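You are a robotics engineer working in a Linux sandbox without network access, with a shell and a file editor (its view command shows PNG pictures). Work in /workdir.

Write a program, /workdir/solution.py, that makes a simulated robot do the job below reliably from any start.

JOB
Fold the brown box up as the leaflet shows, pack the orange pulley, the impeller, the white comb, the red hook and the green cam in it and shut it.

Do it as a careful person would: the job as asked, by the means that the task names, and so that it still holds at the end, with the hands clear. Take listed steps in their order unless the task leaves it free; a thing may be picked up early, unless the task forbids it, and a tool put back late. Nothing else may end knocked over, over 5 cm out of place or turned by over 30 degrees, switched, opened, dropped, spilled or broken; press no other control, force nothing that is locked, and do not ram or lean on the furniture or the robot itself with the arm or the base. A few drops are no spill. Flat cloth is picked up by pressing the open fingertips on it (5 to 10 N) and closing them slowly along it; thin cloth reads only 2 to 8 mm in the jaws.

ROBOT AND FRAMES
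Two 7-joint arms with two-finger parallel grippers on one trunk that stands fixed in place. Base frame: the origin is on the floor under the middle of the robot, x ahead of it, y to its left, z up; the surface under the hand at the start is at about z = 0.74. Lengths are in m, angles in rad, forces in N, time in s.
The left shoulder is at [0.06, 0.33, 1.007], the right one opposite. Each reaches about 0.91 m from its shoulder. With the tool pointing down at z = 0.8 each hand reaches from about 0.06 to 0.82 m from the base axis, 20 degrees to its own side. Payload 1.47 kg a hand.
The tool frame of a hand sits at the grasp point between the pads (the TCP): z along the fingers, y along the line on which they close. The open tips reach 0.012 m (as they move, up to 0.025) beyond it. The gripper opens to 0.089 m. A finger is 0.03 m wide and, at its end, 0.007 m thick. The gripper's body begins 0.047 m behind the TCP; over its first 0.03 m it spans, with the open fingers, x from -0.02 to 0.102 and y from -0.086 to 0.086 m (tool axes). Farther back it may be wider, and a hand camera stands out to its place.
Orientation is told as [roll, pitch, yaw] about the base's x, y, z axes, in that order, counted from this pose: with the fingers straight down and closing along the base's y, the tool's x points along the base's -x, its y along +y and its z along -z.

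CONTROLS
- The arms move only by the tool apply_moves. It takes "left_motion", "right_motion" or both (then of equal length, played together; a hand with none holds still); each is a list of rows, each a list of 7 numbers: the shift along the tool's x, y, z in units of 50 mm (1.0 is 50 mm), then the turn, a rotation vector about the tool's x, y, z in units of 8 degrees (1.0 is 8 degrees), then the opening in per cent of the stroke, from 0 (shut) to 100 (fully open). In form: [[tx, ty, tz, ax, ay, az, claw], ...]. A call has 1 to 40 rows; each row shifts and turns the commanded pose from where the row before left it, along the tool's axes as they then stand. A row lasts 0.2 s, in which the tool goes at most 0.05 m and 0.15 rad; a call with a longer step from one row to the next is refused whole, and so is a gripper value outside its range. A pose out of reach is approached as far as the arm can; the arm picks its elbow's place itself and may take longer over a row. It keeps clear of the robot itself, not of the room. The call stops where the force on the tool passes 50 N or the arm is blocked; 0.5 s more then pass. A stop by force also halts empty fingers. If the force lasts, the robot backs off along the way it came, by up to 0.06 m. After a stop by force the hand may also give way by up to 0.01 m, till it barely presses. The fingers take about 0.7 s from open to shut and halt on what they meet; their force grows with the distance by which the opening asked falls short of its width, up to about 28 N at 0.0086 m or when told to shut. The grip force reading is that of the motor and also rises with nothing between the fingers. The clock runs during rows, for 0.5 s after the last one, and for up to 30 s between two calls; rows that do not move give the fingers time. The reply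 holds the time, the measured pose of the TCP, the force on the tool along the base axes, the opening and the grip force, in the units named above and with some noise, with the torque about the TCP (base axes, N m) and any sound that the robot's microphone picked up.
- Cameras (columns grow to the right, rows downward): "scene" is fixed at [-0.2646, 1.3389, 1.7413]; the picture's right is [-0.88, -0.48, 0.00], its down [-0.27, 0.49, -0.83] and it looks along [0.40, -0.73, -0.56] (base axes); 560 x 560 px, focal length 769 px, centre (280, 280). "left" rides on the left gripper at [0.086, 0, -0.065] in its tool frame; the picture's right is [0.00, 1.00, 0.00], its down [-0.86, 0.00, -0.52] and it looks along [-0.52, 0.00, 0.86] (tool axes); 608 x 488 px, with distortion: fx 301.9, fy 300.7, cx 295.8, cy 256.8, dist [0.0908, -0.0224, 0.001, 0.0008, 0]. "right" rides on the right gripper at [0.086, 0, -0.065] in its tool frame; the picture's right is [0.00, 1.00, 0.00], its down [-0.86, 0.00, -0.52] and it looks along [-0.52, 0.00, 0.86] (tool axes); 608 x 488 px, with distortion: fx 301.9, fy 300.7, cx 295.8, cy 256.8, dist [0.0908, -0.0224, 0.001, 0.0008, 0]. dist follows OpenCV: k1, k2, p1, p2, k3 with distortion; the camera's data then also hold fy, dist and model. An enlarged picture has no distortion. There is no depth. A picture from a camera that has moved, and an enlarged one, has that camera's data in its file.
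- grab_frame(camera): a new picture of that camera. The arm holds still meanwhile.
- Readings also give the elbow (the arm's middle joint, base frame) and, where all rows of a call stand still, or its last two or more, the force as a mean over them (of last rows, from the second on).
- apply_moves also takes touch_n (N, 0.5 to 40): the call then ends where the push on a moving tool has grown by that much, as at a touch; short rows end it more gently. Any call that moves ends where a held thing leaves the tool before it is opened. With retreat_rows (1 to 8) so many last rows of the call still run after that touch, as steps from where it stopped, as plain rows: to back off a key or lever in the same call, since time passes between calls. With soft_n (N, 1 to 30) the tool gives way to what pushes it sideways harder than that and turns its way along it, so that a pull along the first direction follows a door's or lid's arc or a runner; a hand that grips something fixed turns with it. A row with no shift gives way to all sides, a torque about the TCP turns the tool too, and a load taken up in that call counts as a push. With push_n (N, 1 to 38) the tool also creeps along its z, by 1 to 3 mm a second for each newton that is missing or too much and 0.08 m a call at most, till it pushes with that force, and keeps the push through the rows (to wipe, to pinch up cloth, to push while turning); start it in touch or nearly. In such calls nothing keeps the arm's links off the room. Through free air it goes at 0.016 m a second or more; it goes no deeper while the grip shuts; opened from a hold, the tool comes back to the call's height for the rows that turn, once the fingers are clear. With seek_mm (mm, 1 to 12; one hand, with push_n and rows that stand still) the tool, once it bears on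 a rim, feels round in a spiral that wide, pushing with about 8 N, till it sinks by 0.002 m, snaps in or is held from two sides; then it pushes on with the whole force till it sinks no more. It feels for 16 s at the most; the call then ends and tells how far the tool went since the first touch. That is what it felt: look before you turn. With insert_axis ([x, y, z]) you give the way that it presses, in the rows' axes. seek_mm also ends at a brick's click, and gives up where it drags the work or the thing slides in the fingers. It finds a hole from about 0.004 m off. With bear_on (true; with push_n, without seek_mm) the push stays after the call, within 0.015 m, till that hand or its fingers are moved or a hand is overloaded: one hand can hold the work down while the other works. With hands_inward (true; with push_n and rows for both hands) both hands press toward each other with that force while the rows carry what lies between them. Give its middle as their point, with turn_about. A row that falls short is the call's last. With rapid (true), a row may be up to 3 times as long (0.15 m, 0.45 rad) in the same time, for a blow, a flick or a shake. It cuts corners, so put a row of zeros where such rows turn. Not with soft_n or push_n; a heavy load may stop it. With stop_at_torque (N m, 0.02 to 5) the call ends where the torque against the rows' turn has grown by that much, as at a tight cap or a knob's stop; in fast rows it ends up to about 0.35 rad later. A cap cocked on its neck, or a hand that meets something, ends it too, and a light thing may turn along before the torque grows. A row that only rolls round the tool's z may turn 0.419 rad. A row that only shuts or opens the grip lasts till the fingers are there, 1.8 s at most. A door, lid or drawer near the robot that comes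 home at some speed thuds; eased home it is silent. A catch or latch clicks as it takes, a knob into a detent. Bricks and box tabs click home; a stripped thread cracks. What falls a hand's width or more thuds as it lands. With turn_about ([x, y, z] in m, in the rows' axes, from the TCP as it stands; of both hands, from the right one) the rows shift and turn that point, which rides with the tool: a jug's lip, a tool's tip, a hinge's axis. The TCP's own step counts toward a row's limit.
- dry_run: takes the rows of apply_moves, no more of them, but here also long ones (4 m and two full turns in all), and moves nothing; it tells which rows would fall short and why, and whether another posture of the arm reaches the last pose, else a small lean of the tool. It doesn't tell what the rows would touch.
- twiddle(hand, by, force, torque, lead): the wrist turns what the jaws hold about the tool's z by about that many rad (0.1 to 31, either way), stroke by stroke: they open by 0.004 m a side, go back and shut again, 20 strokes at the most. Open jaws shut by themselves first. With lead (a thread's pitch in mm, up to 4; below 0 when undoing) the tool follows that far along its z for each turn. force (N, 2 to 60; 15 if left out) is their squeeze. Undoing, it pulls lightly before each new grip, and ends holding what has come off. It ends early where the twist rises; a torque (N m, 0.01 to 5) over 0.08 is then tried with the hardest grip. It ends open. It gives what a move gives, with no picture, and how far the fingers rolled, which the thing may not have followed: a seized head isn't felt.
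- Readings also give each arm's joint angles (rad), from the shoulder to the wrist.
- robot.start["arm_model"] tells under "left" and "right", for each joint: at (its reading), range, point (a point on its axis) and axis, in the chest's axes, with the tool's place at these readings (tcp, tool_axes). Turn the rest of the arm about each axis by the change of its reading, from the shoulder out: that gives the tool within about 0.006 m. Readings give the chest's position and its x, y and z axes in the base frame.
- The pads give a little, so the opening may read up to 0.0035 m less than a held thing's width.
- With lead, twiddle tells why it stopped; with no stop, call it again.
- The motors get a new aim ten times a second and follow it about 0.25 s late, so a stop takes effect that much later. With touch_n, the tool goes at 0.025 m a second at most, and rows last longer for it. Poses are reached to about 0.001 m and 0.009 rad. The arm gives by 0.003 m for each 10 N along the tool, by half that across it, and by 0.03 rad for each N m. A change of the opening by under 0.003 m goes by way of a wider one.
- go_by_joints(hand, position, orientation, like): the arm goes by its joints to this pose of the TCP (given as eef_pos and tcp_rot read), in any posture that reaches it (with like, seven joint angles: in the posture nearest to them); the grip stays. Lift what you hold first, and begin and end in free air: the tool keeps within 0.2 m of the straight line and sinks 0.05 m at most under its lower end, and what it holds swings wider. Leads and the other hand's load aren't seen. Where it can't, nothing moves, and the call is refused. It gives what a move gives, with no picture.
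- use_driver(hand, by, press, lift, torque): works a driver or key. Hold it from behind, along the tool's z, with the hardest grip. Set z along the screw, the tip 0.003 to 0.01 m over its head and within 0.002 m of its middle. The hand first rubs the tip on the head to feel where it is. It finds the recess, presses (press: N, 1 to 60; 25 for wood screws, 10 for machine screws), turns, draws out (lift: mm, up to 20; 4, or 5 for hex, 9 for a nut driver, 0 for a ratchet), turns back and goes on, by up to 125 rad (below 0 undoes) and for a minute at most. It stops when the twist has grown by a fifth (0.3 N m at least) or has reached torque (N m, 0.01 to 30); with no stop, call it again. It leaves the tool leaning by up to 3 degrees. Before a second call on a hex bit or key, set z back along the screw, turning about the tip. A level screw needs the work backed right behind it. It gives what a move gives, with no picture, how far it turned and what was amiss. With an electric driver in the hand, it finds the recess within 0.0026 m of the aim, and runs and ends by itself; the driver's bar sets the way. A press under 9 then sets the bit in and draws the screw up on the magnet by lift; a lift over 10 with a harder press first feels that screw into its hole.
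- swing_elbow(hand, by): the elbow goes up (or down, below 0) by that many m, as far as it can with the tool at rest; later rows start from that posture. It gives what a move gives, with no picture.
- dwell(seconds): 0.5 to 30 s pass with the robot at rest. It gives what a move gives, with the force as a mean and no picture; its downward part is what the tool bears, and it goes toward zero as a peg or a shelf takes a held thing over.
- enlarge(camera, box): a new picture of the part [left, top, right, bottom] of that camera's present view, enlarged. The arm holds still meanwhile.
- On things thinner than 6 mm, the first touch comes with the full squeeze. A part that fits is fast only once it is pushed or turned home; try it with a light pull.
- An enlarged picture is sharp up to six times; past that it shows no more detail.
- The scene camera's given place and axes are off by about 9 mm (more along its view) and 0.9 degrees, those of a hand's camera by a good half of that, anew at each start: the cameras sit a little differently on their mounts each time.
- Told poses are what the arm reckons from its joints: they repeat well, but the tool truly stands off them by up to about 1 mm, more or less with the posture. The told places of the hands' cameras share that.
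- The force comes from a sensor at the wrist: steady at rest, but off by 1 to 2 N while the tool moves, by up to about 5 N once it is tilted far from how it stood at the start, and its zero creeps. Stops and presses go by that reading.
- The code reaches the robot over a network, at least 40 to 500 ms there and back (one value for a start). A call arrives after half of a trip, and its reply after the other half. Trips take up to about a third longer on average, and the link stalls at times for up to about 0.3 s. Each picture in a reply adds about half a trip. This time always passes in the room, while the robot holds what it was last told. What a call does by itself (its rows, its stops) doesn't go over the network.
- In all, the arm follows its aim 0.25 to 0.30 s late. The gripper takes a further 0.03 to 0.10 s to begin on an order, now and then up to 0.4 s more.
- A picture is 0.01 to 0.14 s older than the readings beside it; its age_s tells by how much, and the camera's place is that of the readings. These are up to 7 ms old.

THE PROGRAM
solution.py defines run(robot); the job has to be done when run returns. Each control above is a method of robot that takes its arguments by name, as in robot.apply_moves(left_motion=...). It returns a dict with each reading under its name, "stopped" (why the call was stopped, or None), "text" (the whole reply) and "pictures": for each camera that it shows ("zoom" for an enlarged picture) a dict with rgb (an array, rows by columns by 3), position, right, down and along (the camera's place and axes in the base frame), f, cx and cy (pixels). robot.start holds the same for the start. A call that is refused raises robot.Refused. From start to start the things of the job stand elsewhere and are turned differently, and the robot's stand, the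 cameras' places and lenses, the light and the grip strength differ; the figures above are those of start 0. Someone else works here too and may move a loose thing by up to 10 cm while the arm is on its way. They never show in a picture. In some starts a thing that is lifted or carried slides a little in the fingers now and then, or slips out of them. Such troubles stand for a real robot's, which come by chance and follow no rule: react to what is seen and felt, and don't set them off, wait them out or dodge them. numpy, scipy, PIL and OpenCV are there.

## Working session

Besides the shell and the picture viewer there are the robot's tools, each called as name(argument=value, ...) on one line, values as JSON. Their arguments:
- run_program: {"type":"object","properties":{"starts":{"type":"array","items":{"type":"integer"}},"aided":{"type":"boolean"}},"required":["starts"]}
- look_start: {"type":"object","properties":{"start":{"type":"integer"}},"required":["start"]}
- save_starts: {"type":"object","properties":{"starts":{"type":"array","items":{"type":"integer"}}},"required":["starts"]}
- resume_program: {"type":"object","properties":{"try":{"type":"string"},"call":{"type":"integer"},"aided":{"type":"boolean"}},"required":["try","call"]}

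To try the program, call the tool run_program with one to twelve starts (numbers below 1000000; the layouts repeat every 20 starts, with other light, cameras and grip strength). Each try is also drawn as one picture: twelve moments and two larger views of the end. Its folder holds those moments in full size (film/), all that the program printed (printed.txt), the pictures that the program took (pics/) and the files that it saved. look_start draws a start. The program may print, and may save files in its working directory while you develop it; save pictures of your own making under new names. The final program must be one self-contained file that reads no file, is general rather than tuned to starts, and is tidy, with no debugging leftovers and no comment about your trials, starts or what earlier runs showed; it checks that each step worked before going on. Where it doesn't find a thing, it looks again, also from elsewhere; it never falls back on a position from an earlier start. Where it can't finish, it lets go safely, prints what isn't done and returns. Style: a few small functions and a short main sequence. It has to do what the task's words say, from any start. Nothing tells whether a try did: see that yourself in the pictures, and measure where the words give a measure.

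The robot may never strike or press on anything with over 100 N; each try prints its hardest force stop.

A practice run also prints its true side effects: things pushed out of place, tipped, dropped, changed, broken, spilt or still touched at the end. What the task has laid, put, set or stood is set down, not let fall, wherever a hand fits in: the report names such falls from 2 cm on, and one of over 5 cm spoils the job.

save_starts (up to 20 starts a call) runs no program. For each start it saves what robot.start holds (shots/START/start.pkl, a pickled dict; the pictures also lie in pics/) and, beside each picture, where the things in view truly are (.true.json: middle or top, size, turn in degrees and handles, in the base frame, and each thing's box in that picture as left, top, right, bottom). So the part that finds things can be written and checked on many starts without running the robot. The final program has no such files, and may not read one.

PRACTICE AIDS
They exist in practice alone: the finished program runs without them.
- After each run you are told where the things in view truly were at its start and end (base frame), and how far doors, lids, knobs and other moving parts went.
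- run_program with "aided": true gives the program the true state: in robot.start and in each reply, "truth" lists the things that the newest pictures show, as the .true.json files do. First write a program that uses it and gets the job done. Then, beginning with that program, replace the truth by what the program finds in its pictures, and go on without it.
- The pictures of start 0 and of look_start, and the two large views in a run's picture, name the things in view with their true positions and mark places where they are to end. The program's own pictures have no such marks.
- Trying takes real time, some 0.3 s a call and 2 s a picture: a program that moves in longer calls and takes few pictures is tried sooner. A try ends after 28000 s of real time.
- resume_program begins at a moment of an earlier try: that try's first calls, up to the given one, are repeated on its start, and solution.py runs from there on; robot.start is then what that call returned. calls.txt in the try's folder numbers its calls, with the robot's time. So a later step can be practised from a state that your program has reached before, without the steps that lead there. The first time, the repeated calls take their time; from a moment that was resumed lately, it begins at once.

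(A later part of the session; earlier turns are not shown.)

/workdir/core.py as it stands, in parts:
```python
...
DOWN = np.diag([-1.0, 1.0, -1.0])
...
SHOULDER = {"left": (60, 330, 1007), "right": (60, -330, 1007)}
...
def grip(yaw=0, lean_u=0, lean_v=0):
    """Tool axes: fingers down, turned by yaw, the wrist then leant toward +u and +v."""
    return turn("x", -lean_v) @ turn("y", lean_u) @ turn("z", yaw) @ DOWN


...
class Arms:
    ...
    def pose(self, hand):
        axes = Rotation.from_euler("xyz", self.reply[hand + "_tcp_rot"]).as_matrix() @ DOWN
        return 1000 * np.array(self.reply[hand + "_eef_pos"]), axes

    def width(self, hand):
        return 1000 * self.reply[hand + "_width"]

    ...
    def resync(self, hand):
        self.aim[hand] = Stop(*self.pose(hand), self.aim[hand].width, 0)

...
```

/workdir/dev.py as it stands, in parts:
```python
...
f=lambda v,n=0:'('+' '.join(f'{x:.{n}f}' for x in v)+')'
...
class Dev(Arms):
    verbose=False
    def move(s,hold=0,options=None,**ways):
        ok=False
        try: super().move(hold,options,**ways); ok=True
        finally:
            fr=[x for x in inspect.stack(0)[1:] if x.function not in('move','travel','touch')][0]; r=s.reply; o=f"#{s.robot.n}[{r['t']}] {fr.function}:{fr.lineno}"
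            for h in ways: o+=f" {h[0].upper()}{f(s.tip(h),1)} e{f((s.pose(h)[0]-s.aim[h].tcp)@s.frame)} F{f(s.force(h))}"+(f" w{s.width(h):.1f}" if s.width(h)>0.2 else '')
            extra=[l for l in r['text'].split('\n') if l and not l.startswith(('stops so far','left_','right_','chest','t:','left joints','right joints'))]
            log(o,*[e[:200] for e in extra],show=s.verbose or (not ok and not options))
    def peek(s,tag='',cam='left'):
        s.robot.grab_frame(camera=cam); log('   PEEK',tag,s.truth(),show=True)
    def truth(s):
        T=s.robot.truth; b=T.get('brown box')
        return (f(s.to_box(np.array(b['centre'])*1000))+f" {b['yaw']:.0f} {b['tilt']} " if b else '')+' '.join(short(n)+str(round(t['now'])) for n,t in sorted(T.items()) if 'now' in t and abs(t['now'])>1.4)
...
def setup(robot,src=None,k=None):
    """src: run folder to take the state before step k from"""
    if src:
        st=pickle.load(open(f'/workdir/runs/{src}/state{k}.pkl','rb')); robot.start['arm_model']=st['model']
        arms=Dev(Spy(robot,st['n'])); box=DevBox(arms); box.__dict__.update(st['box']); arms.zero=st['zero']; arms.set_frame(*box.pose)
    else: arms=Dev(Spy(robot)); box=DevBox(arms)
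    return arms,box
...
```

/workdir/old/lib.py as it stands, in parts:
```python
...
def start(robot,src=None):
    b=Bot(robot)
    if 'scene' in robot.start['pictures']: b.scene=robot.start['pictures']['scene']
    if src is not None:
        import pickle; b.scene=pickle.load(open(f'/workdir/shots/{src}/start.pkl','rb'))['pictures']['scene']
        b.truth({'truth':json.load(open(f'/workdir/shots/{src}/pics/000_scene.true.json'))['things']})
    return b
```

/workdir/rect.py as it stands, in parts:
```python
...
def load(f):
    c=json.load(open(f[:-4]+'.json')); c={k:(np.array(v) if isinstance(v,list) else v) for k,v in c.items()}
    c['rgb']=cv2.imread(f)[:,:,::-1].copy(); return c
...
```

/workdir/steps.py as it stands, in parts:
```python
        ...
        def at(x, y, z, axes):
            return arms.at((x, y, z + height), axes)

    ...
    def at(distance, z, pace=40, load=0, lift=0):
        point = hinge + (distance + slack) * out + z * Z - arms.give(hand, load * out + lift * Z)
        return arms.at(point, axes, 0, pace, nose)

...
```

```bash
cd /workdir; ls; ls runs/055_start10 runs/055_start10/pics; cat runs/055_start10/log.txt | cut -c1-260
```

```text
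__pycache__
core.py
dev.py
geo.py
kin.py
mont.py
old
pics
rect.py
runs
shots
solution.py
start0
steps.py
top.py
tv.py
tv2.py
tv3.py
vision.py
runs/055_start10:
calls.txt
film
film.png
log.txt
pics
printed.txt
solution.py
state0.pkl
state1.pkl
state2.pkl

runs/055_start10/pics:
000_left.json
000_left.png
000_right.json
000_right.png
000_scene.json
000_scene.png
002_left.json
002_left.png
003_right.json
003_right.png
006_left.json
006_left.png
008_right.json
008_right.png
011_right.json
011_right.png
028_left.json
028_left.png
044_left.json
044_left.png
STEP 0 #0 t0 find the blank
#1[1.3] survey:37 L(399.8 190.1 299.8) e(-0 0 -0) F(0 0 -0) R(429.9 -170.4 280.5) e(-0 -0 0) F(0 -0 0)
#4[7.4] survey:39 L(440.0 199.4 249.4) e(0 -0 -1) F(0 -0 0)
#6[10.2] survey:41 L(400.0 450.8 279.5) e(0 1 -1) F(0 0 0) R(400.6 0.1 300.3) e(1 0 0) F(0 0 -0)
#8[16.1] survey:43 R(440.5 49.4 250.3) e(1 -1 0) F(0 0 0)
   FIT #9 1.00 [400.9 179.2   1.1]  | true (-1 1 1) 1 0 
   PARTS #9 hookm10(4 8 -39) combm3(-0 -1 2) pulleym1(1 -0 -34) impellerm0(-2 2 -2)
   PARTS #9 hookm3(1 -0 -1) combm3(1 1 0) pulleym0(-0 0 22) camm2(0 3 17) impellerm0(-2 -1 -11)
   PARTS #9 combm3(-0 -1 0) impellerm1(1 1 -1)
   PARTS #9 hookm4(-0 -1 -1) pulleym0(-2 0 22) camm1(-2 -0 -8) impellerm0(-3 1 -45)
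   PARTS #9 combm5(0 -0 0) pulleym1(1 -0 -15) impellerm1(1 1 -45)
STEP 1 #9 t16 square the blank
#10[25.3] place_blank:71 R(-0.7 -200.0 220.6) e(-1 -0 1) F(0 -0 0)
#11[30.2] place_blank:72 L(0.1 173.2 149.7) e(0 1 -0) F(-0 0 0) R(0.2 -164.4 150.5) e(0 1 1) F(-0 0 -0)
#12[32.0] hold_down:90 L(-0.0 114.9 12.4) e(-0 -0 0) F(0 0 -0)
#13[33.7] hold_down:93 L(0.6 114.8 3.4) e(1 -0 2) F(-3 1 12)
#14[34.9] bear:170 L(0.5 114.9 3.6) e(2 -0 2) F(-0 -1 8)
#15[36.6] hold_down:90 R(-0.7 -109.9 12.6) e(-1 0 1) F(-0 0 -0)
#16[38.3] hold_down:93 R(1.1 -109.8 3.8) e(1 2 4) F(0 0 7)
#17[41.5] place_blank:81 L(-2.2 114.9 3.6) e(-1 -0 2) F(-3 -1 8) R(0.3 -111.9 3.6) e(0 -0 4) F(-3 -4 9)
#18[42.6] place_blank:82 L(-1.1 115.6 13.4) e(0 0 -1) F(0 0 0) R(0.6 -111.9 11.1) e(1 -0 -1) F(0 0 0)
#19[45.7] park:8 L(0.3 249.2 219.4) e(0 -1 -1) F(-0 -0 0) R(0.7 -200.5 219.5) e(1 -0 -1) F(-0 0 0)
#20[47.8] park:9 L(0.5 249.2 219.8) e(0 -1 -0) F(0 0 0) R(0.6 -200.4 219.5) e(1 -0 -1) F(-0 0 0)
#21[50.4] look:18 L(-0.1 54.8 208.0) e(-0 1 -1) F(-0 0 0)
   FIT #22 1.00 [463.6 229.4   0.3]  | true (-1 -0 2) 0 0 
#23[51.7] place_blank:71 R(1.1 -200.4 219.1) e(1 -0 -1) F(-0 0 1)
#24[54.9] place_blank:72 L(0.6 173.6 149.7) e(1 1 -0) F(-0 0 0) R(0.9 -165.8 149.3) e(1 -1 -1) F(-0 -0 0)
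#25[56.7] hold_down:90 L(0.4 116.3 10.9) e(1 1 -1) F(-0 0 0)
#26[58.5] hold_down:93 L(-0.1 115.1 3.7) e(1 0 3) F(-2 0 7)
#27[60.2] hold_down:90 R(0.5 -109.9 11.0) e(0 0 -1) F(-0 0 0)
#28[62.1] hold_down:93 R(0.8 -110.1 3.5) e(1 2 5) F(-1 -1 7)
#29[63.7] place_blank:81 L(-1.7 114.1 3.8) e(-1 -1 3) F(-3 -1 8) R(0.6 -111.5 3.4) e(1 0 5) F(-2 -4 9)
#30[64.8] place_blank:82 L(-1.2 114.5 13.0) e(-0 -0 0) F(-0 0 -0) R(0.3 -112.3 10.5) e(0 -0 -0) F(0 0 0)
#31[67.3] park:8 L(-0.7 249.2 221.0) e(-1 -1 1) F(0 -0 -0) R(0.4 -200.3 220.8) e(0 -0 1) F(-0 0 0)
#32[69.3] park:9 L(-0.2 249.0 220.7) e(-0 -1 1) F(-0 0 -0) R(0.6 -200.2 220.5) e(1 -0 0) F(0 -0 0)
#33[71.1] look:18 L(-0.7 54.2 209.3) e(-1 -0 1) F(1 0 -0)
   FIT #34 0.99 [474.5 237.3   0.3]  | true (-0 -0 2) 0 0 
STEP 2 #34 t71 fold the near side
#35[74.2] park:8 L(-0.3 247.7 220.3) e(-0 -2 0) F(0 -0 -0) R(0.6 -200.2 220.6) e(1 -0 1) F(-0 -0 1)
#36[76.2] park:9 L(-0.0 248.2 220.0) e(-0 -2 -0) F(0 0 0) R(0.0 -200.0 220.2) e(-0 0 0) F(-0 0 0)
#37[79.5] hold_down:90 L(44.2 -1.9 11.8) e(-1 -2 -0) F(-0 0 0)
#38[81.6] hold_down:93 L(45.6 -0.2 3.7) e(5 0 10) F(0 -1 19)
#39[83.0] bear:170 L(45.5 -0.1 3.7) e(8 2 14) F(3 0 23)
#40[84.9] press_edge:112 R(-105.1 -66.4 132.7) e(0 0 0) F(1 -0 0) right hand out of reach, approached as far as the arm can: row 6 (row 6: joint 1 at its end (1 is at the shoulder); short by 0.027 m and 0.017 rad)
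SNAG 2 fold the near side a move was cut short ['fold_side:142', 'fold_edgewise:137', 'fold_panel:122', 'press_edge:112']
```

```bash
cd /workdir && cat runs/055_start0/log.txt | cut -c1-260; cat tv.py; cat kin.py; cat mont.py; cat runs/055_start10/calls.txt | head -20
```

```text
STEP 0 #0 t0 find the blank
#1[1.9] survey:37 L(400.0 189.8 300.0) e(0 -0 0) F(-0 0 -0) R(429.8 -170.1 280.2) e(-0 -0 0) F(-0 0 -0)
#4[8.6] survey:39 L(440.7 199.5 250.1) e(1 -0 0) F(0 -0 0)
#6[11.7] survey:41 L(400.1 450.2 280.1) e(0 0 0) F(-0 -0 -0) R(400.4 -0.5 299.8) e(0 -0 -0) F(-0 0 -0)
#8[18.0] survey:43 R(440.5 49.7 249.9) e(1 -0 -0) F(0 -0 0)
   FIT #9 1.00 [451.5 134.6  33.2]  | true (-0 1 1) 33 0 
   PARTS #9 hookm6(-1 -0 0) combm4(-1 -0 1) pulleym3(0 -2 -25) camm1(2 -2 17) impellerm1(0 2 -1)
   PARTS #9 hookm3(-1 -1 -4) camm1(2 -0 9) impellerm0(0 -3 41)
   PARTS #9 impellerm2(1 2 3)
   PARTS #9 hookm4(-1 -1 0) combm3(-0 -1 -1) pulleym1(1 -3 28) impellerm0(-0 1 -42)
   PARTS #9 hookm3(-0 -1 0) impellerm1(2 1 1)
STEP 1 #9 t18 square the blank
#10[27.8] place_blank:71 R(0.4 -199.6 219.4) e(0 0 -1) F(0 1 -0)
#11[34.1] place_blank:72 L(-0.1 172.2 149.6) e(0 0 0) F(-0 -0 -0) R(0.9 -166.7 151.4) e(0 0 0) F(0 -0 -0) right hand out of reach, approached as far as the arm can: row 27 (row 27: joint 3, 7 at its end (1 is at the shoulder); short by 0.002 m and 0.052 rad)
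SNAG 1 square the blank a move was cut short ['place_blank:72', 'travel:192']
import pickle,sys,time
from vision import *
np.set_printoptions(precision=2,suppress=True,linewidth=200)
def draw(view,folds,pose):
    im=view.rgb.astype(np.uint8).copy(); im=cv2.resize(im,None,fx=2,fy=2,interpolation=cv2.INTER_CUBIC)
    corners=[placed(s,pose) for s in slabs(folds)]; sp,n=view.outline(corners); px=view.project(points_at(sp,corners)); off,seen=view.edges(px,n,4)
    for p,k,o,s in zip(px,n,off,seen):
        col=(0,0,255) if not s else (255,0,0) if not np.isfinite(o) else (0,255,0) if abs(o)<1.5 else (255,255,0)
        q=np.int32(np.clip(2*p+1,-9999,9999)); cv2.circle(im,tuple(q.tolist()),1,col,-1)
        if np.isfinite(o): cv2.line(im,tuple(q.tolist()),tuple(np.int32(q+k*o*10).tolist()),col,1)
    return im
if __name__=='__main__':
  for k in (0,9,19,27):
    S=pickle.load(open(f'runs/054_start{k}/shots.pkl','rb')); M={h:np.zeros(6) for h in HANDS}
    vs=[View(p,M[h]) for h,p,t in S]; use=[vs[i] for i in (0,2,3,4)]
    b=[t for t in S[0][2] if t['name']=='brown box'][0]
    t=time.time(); p=search([vs[0],vs[3]],{},vec(440,120,0),(160,160,45)); t1=time.time()
    p1,_,q=fit(use,{},p,mounts=list(M.values()))
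    print(k,b['centre'],b['yaw'],p,p1,round(q,2),M,round(t1-t,1),round(time.time()-t1,1))
    for v in vs: r=fit([v],{},p1); print('    ',r[0]-p1,round(r[2],2))
    if k==19: cv2.imwrite('pics/a.png',np.vstack([np.hstack([draw(v,{},p1) for v in use[i:i+2]]) for i in (0,2)])[:,:,::-1])
import pickle,numpy as np
from scipy.spatial.transform import Rotation
M=pickle.load(open('/workdir/shots/10/start.pkl','rb'))['arm_model']
def chain(h,q):
    m=M[h]; R=np.eye(3); t=np.zeros(3); P=[];A=[]
    for p,a,d in zip(np.array(m['point']),np.array(m['axis']),np.array(q)-m['at']):
        P.append(R@p+t); A.append(R@a); r=Rotation.from_rotvec(a*d).as_matrix(); t=t+R@(p-r@p); R=R@r
    return np.array(P)+[0,0,1.007],np.array(A),R@m['tcp']+t+[0,0,1.007],R@np.array(m['tool_axes']).T
import sys,glob
from PIL import Image, ImageDraw
import os
# usage: mont.py out cols size files...
out,cols,size=sys.argv[1],int(sys.argv[2]),int(sys.argv[3]); fs=sys.argv[4:]
ims=[Image.open(f).convert('RGB') for f in fs]
ims=[im.resize((size,int(size*im.height/im.width)),Image.LANCZOS) for im in ims]
h=max(i.height for i in ims); rows=-(-len(ims)//cols)
W=Image.new('RGB',(cols*size,rows*h))
for i,im in enumerate(ims):
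    ImageDraw.Draw(im).text((3,3),os.path.basename(fs[i]),fill=(255,255,0)); W.paste(im,((i%cols)*size,(i//cols)*h))
W.save(out)
1 1.3 s apply_moves
2 1.5 s grab_frame
3 1.8 s grab_frame
4 7.4 s apply_moves
5 7.6 s grab_frame
6 10.2 s apply_moves
7 10.4 s grab_frame
8 16.1 s apply_moves
9 16.2 s grab_frame
10 25.3 s apply_moves
11 30.2 s apply_moves
12 32.0 s apply_moves
13 33.7 s apply_moves
14 34.9 s apply_moves
15 36.6 s apply_moves
16 38.3 s apply_moves
17 41.5 s apply_moves
18 42.6 s apply_moves
19 45.7 s apply_moves
20 47.8 s apply_moves
```

```bash
cd /workdir && python3 mont.py pics/a.png 3 520 runs/055_start10/pics/002_left.png runs/055_start10/pics/003_right.png runs/055_start10/pics/044_left.png && python3 -c "
import pickle
from steps import *
st=pickle.load(open('runs/055_start10/state1.pkl','rb'));print(st['box']['table'])
st=pickle.load(open('runs/055_start0/state1.pkl','rb'));print(st['box']['table'])
print(st['model'])
"; cat runs/055_start10/pics/002_left.json
```

```text
(np.float64(312.78649917931415), np.float64(508.61923418891377))
(np.float64(291.4192566203563), np.float64(509.4196245243819))
{'left': {'at': [0.47159, -0.08919, 0.04032, 2.07747, 0.00367, 1.15314, -2.62986], 'range': [[-3.05433, 3.05433], [-2.02458, 2.05949], [-3.05433, 3.05433], [-0.05236, 3.15905], [-3.05433, 3.05433], [-1.65806, 3.10669], [-3.05433, 3.05433]], 'point': [[0.06, 0.33, 0.0], [0.06, 0.33, 0.0], [0.0368, 0.3418, 0.2918], [0.0824, 0.3162, 0.2965], [0.3828, 0.1477, 0.2284], [0.3828, 0.1477, 0.2284], [0.4492, 0.1107, 0.1314]], 'axis': [[0.0, 0.0, -1.0], [0.4543, 0.8909, 0.0], [0.0793, -0.0404, -0.996], [0.4897, 0.8719, 0.0036], [-0.7977, 0.4463, 0.4056], [0.4884, 0.8726, 0.0003], [-0.0001, -0.0002, 1.0]], 'slides': [False, False, False, False, False, False, False], 'tcp':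 [0.4492, 0.1107, -0.0184], 'tool_axes': [[-1.0, -0.0015, -0.0001], [-0.0015, 1.0, 0.0002], [0.0001, 0.0002, -1.0]]}, 'right': {'at': [-1.20759, 0.3913, 1.58389, 1.96018, -0.41905, 1.21684, -2.61119], 'range': [[-3.05433, 3.05433], [-2.02458, 2.05949], [-3.05433, 3.05433], [-0.05236, 3.15905], [-3.05433, 3.05433], [-1.65806, 3.10669], [-3.05433, 3.05433]], 'point': [[0.06, -0.33, 0.0], [0.06, -0.33, 0.0], [0.0997, -0.4345, 0.2708], [0.1485, -0.4152, 0.2711], [0.4628, -0.2675, 0.219], [0.4628, -0.2675, 0.219], [0.5284, -0.2291, 0.122]], 'axis': [[0.0, 0.0, 1.0], [0.9348, 0.3552, 0.0], [0.1355, -0.3566, 0.9244], [-0.3407, 0.8593, 0.3814], [0.8093, 0.4745, -0.3462], [-0.5059, 0.8626, -0.0003], [0.0004, -0.0001, -1.0]], 'slides': [False, False, False, False, False, False, False], 'tcp': [0.5285, -0.2291, -0.0278], 'tool_axes': [[-1.0, 0.0001, -0.0004], [0.0001, 1.0, -0.0001], [0.0004, -0.0001, -1.0]]}}
{"position": [0.3394, 0.1895, 1.1485], "right": [0.0042, 1.0, 0.0016], "down": [0.9599, -0.0045, 0.2804], "along": [0.2804, 0.0003, -0.9599], "f": 301.9, "cx": 295.8, "cy": 256.8, "fy": 300.7, "dist": [0.0908, -0.0224, 0.001, 0.0008, 0], "model": "radial", "age_s": 0.037}
```

View /workdir/pics/a.png

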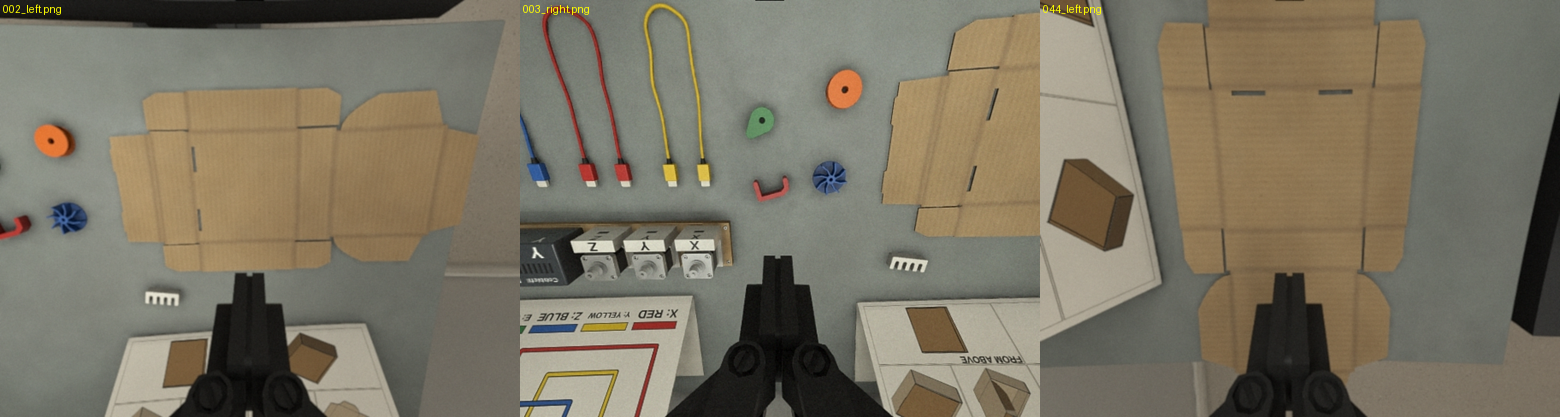

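```bash
cd /workdir && python3 - <<'E'
import re
s=open('dev.py').read()
s=s.replace("""+(f" w{s.width(h):.1f}" if s.width(h)>0.2 else '')""","""+(f" w{s.width(h):.1f}" if s.width(h)>0.2 else '')+(' J'+f(np.degrees(r[h+'_joint angles'])) if s.joints else '')""")
s=s.replace("    verbose=False\n","    verbose=False; joints=True\n")
open('dev.py','w').write(s)
E
python3 - <<'E'
import pickle,numpy as np
for k in range(20):
    s=pickle.load(open(f'/workdir/shots/{k}/start.pkl','rb'))
    print(k,*[f"{np.round(1000*np.array(s[h+'_eef_pos'])).astype(int)} {np.round(np.degrees(s[h+'_joint angles'])).astype(int)}" for h in ('left','right')],s['chest position'])
E
cat > solution.py <<'E'
import sys; sys.path.insert(0,'/workdir')
from dev import *
def run(robot):
    arms,box=setup(robot); arms.verbose=True
    def gbj(hand,p,yaw,lu=0,lv=0):
        side=1 if hand=='left' else -1
        axes=grip(yaw,lu,lv); arm=np.array(p)-SHOULDER[hand]; b=np.degrees(np.arctan2(arm[1],arm[0]))
        like=np.radians([-side*b,15,0,110,0,90,(side*(yaw-b))%360-180])
        t=arms.reply['t']
        try: arms.reply=arms.robot.go_by_joints(hand=hand,position=(np.array(p)/1000).tolist(),orientation=Rotation.from_matrix(axes@DOWN).as_euler('xyz').tolist(),like=like.tolist())
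        except robot.Refused as e: print('REFUSED',hand,p,yaw,e); return
        arms.resync(hand); r=arms.reply
        print(hand,p,yaw,'like',f(np.degrees(like)),'got',f(np.degrees(r[hand+'_joint angles'])),f(arms.pose(hand)[0]),'%.1fs'%(r['t']-t),[l[:200] for l in r['text'].split('\n') if l and not l.startswith(('stops so far','left_','right_','chest','t:','left joints','right joints'))])
    gbj('left',(400,400,1000),180)
    gbj('right',(400,-100,1000),0)
    arms.move(right=[arms.at((400,0,260),grip(0))]);arms.move(right=[arms.at((260,150,160),grip(0,-15))]);arms.move(right=[arms.at((400,-200,260),grip(0))])
    arms.move(right=[arms.at((300,-200,160),grip(0))])
    gbj('right',(400,-20,1000),90)
    gbj('right',(400,-20,1000),180)
    gbj('right',(400,-20,1000),0)
    gbj('left',(400,430,1000),90)
    gbj('left',(400,430,1000),270)
    arms.move(left=[arms.at((400,230,160),grip(270))]);arms.move(left=[arms.at((520,230,160),grip(180,15))])
    gbj('left',(400,430,1000),90)
E
```

```text
0 [449 111 989] [  27   -5    2  119    0   66 -151] [ 528 -229  979] [ -69   22   91  112  -24   70 -150] [-0.0, 0.0, 1.007]
1 [572 330 982] [ 112  -51  -84  102  -50   87 -145] [ 601 -235  975] [ -49   43   82   94  -43   81 -142] [-0.0, 0.0001, 1.0071]
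2 [453  93 975] [  28   -2    3  118    0   64 -149] [ 403 -228 1051] [  77  -37  -45  125  -26   84 -139] [0.0001, 0.0002, 1.007]
3 [ 397  237 1061] [  36  -26  -16  126   -7   80 -157] [ 440 -143 1030] [  83  -18  -50  118  -14   74 -142] [0.0001, -0.0001, 1.0071]
4 [ 428  175 1036] [  39  -16  -15  121   -4   74 -153] [ 426 -180 1063] [  83  -27  -49  117  -20   82 -139] [0.0, -0.0001, 1.007]
5 [459  58 995] [  27    1    8  111    0   68 -145] [ 501 -433  996] [-52  -5  38 117   4  67 164] [0.0001, -0.0001, 1.0069]
6 [496 101 978] [   5    4   23  110   -2   66 -151] [ 450 -416 1081] [-72 -25  47 113  18  85 151] [-0.0001, 0.0001, 1.007]
7 [ 379   98 1077] [  48  -17  -10  116   -3   81 -141] [ 476 -340 1004] [  74  -31  -63  122  -28   75 -158] [-0.0001, -0.0004, 1.007]
8 [ 426  182 1001] [  39  -16  -15  127   -5   68 -154] [ 500 -195  989] [  14   -3    3  116    0   66 -163] [-0.0, 0.0, 1.007]
9 [605 246 989] [ -27   19   43   94  -14   72 -162] [ 471 -277 1007] [  96  -48  -66  120  -43   86 -137] [-0.0, 0.0001, 1.007]
10 [483 228 997] [  93  -27  -69  119  -26   73 -145] [ 410 -215 1036] [  79  -35  -47  126  -25   81 -138] [-0.0, -0.0001, 1.0069]
11 [ 454   92 1009] [  28   -3    3  114    0   69 -149] [ 442 -254 1004] [  85  -39  -59  126  -33   79 -140] [0.0001, -0.0, 1.007]
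12 [ 374  117 1067] [  61  -21  -22  120   -8   80 -138] [ 417 -200 1031] [  80  -32  -48  125  -23   79 -139] [0.0, 0.0001, 1.007]
13 [ 426  179 1055] [  39  -17  -14  119   -4   77 -154] [ 598 -227  985] [ -49   48   88   93  -48   87 -139] [-0.0, 0.0001, 1.007]
14 [457  70 997] [  29    0    4  112    0   68 -147] [ 380 -264 1073] [  73  -45  -41  125  -28   91 -139] [-0.0002, 0.0001, 1.007]
15 [ 437  153 1066] [  40  -13  -13  114   -3   79 -152] [ 437 -151 1038] [  83  -20  -50  117  -16   76 -141] [-0.0001, -0.0, 1.0069]
16 [ 408  218 1081] [  53  -25  -27  119  -11   83 -151] [ 572 -284 1006] [ 116  -40  -89   99  -40   83 -147] [0.0002, 0.0001, 1.0068]
17 [ 416  203 1081] [  54  -23  -27  118  -10   83 -151] [ 429 -173 1010] [  82  -25  -51  124  -20   73 -140] [0.0, 0.0002, 1.0071]
18 [ 420  194 1065] [  38  -19  -15  119   -5   79 -155] [ 406 -223 1080] [  78  -36  -44  120  -24   88 -139] [0.0, 0.0001, 1.0069]
19 [ 436  157 1007] [  40  -12  -14  123   -3   69 -153] [ 572 -322  988] [ 112  -42  -89  102  -43   82 -149] [-0.0001, -0.0001, 1.0068]
```

run_program(starts=[6], aided=true)

```text
start 6: the program ran to its end; ended at 45 s after 14 calls; force stops 0; side effects: none; picture: runs/056_start6/film.png
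truly, at the start (base frame, m): brown box middle [0.407, 0.04, 0.741], turned -26.0 degrees; orange pulley middle [0.479, -0.297, 0.748], turned 14.0 degrees; brown box inside top [0.407, 0.042, 0.743], turned -26.0 degrees; impeller middle [0.311, -0.192, 0.748], turned -62.0 degrees; white comb middle [0.61, -0.05, 0.748], turned 143.0 degrees; red hook middle [0.624, -0.285, 0.748], turned 103.0 degrees; green cam middle [0.591, -0.126, 0.748], turned 2.0 degrees; brown box back wall middle [0.454, 0.137, 0.741], turned to -0.0 degrees (shut 90.0, open 0.0); brown box right back ear middle [0.555, 0.088, 0.741], turned to 0.0 degrees (shut 90.0, open 0.0); brown box right side middle [0.508, -0.009, 0.741], turned to -0.0 degrees (shut 90.0, open 0.0); brown box lid middle [0.499, 0.23, 0.741], turned to 0.0 degrees (shut 90.0, open 0.0); brown box right lid wing middle [0.592, 0.188, 0.741], turned to 0.0 degrees (shut 90.0, open 0.0); brown box left back ear middle [0.352, 0.186, 0.741], turned to 0.0 degrees (shut 90.0, open 0.0); brown box left side middle [0.305, 0.089, 0.741], turned to -0.0 degrees (shut 90.0, open 0.0); brown box left lid wing middle [0.408, 0.278, 0.741], turned to 0.0 degrees (shut 90.0, open 0.0); brown box front wall middle [0.359, -0.057, 0.741], turned to -0.0 degrees (shut 90.0, open 0.0)
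truly, at the end (base frame, m): brown box middle [0.407, 0.04, 0.741], turned -26.0 degrees; orange pulley middle [0.479, -0.297, 0.748], turned 14.0 degrees; brown box inside top [0.407, 0.042, 0.743], turned -26.0 degrees; impeller middle [0.311, -0.192, 0.748], turned -62.0 degrees; white comb middle [0.61, -0.05, 0.748], turned 143.0 degrees; red hook middle [0.624, -0.285, 0.748], turned 103.0 degrees; green cam middle [0.591, -0.126, 0.748], turned 2.0 degrees; brown box front wall middle [0.359, -0.057, 0.741], turned to -0.0 degrees (shut 90.0, open 0.0); brown box wall top middle [0.346, -0.084, 0.741], turned to -0.0 degrees (shut 90.0, open 0.0); brown box right front ear middle [0.461, -0.106, 0.741], turned to -0.0 degrees (shut 90.0, open 0.0); brown box right side middle [0.508, -0.009, 0.741], turned to -0.0 degrees (shut 90.0, open 0.0); brown box inner wall middle [0.333, -0.111, 0.741], turned to -0.0 degrees (shut 90.0, open 0.0); brown box left front ear middle [0.258, -0.008, 0.741], turned to -0.0 degrees (shut 90.0, open 0.0); brown box left side middle [0.305, 0.089, 0.741], turned to -0.0 degrees (shut 90.0, open 0.0); brown box left lid wing middle [0.408, 0.278, 0.741], turned to 0.0 degrees (shut 90.0, open 0.0); brown box back wall middle [0.454, 0.137, 0.741], turned to -0.0 degrees (shut 90.0, open 0.0)
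truly, parts that move: brown box back wall turns from 90 (shut) to 0 (open) degrees: -0 at the start, -0 to -0 on the way, -0 at the end; brown box right back ear turns from 90 (shut) to 0 (open) degrees: 0 at the start, 0 to 0 on the way, 0 at the end; brown box right side turns from 90 (shut) to 0 (open) degrees: -0 at the start, -0 to -0 on the way, -0 at the end; brown box lid turns from 90 (shut) to 0 (open) degrees: 0 at the start, 0 to 0 on the way, 0 at the end; brown box right lid wing turns from 90 (shut) to 0 (open) degrees: 0 at the start, 0 to 0 on the way, 0 at the end; brown box left back ear turns from 90 (shut) to 0 (open) degrees: 0 at the start, 0 to 0 on the way, 0 at the end; brown box left side turns from 90 (shut) to 0 (open) degrees: -0 at the start, -0 to -0 on the way, -0 at the end; brown box left lid wing turns from 90 (shut) to 0 (open) degrees: 0 at the start, 0 to 0 on the way, 0 at the end
left (400, 400, 1000) 180 like (-12 15 0 110 0 90 -12) got (-12 -25 0 136 0 69 -12) (400 400 1000) 3.5s []
right (400, -100, 1000) 0 like (34 15 0 110 0 90 -146) got (45 -13 -10 125 -2 68 -144) (400 -100 1000) 6.6s []
#3[11.3] run:16 R(399.7 -0.2 259.3) e(-0 -0 -1) F(1 -0 0) J(49 -1 -5 109 -0 72 -136)
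#4[13.2] run:16 R(260.0 149.6 158.8) e(0 -0 -1) F(0 -0 0) J(63 9 10 115 -20 53 -95)
#5[15.8] run:16 R(399.6 -200.5 259.8) e(-0 -0 -0) F(-0 -0 0) J(49 -25 -24 129 -10 74 -150)
#6[17.3] run:17 R(300.1 -201.3 159.8) e(0 -1 -0) F(0 -0 -0) J(47 -40 -17 157 -13 62 -140)
right (400, -20, 1000) 90 like (42 15 0 110 0 90 132) got (39 -3 3 115 -0 68 132) (400 -20 1000) 6.1s []
right (400, -20, 1000) 180 like (42 15 0 110 0 90 42) got (40 -3 3 115 -0 68 42) (400 -19 1000) 2.6s []
right (400, -20, 1000) 0 like (42 15 0 110 0 90 -138) got (41 -3 1 115 0 68 -138) (400 -20 1000) 4.3s []
left (400, 430, 1000) 90 like (-16 15 0 110 0 90 -106) got (-14 -23 -2 134 -1 69 -106) (401 430 1000) 2.7s []
left (400, 430, 1000) 270 like (-16 15 0 110 0 90 74) got (-18 -24 2 134 1 69 73) (400 430 1000) 4.3s []
#12[39.1] run:23 L(398.7 230.2 159.4) e(-1 0 -1) F(-0 0 -0) J(-7 -21 22 144 9 56 98)
#13[42.2] run:23 L(518.9 229.8 160.4) e(-1 -0 0) F(-1 -0 -0) J(-5 16 17 103 -1 76 13)
left (400, 430, 1000) 90 like (-16 15 0 110 0 90 -106) got (-14 -24 -2 135 -1 69 -106) (399 430 1000) 3.2s []
```

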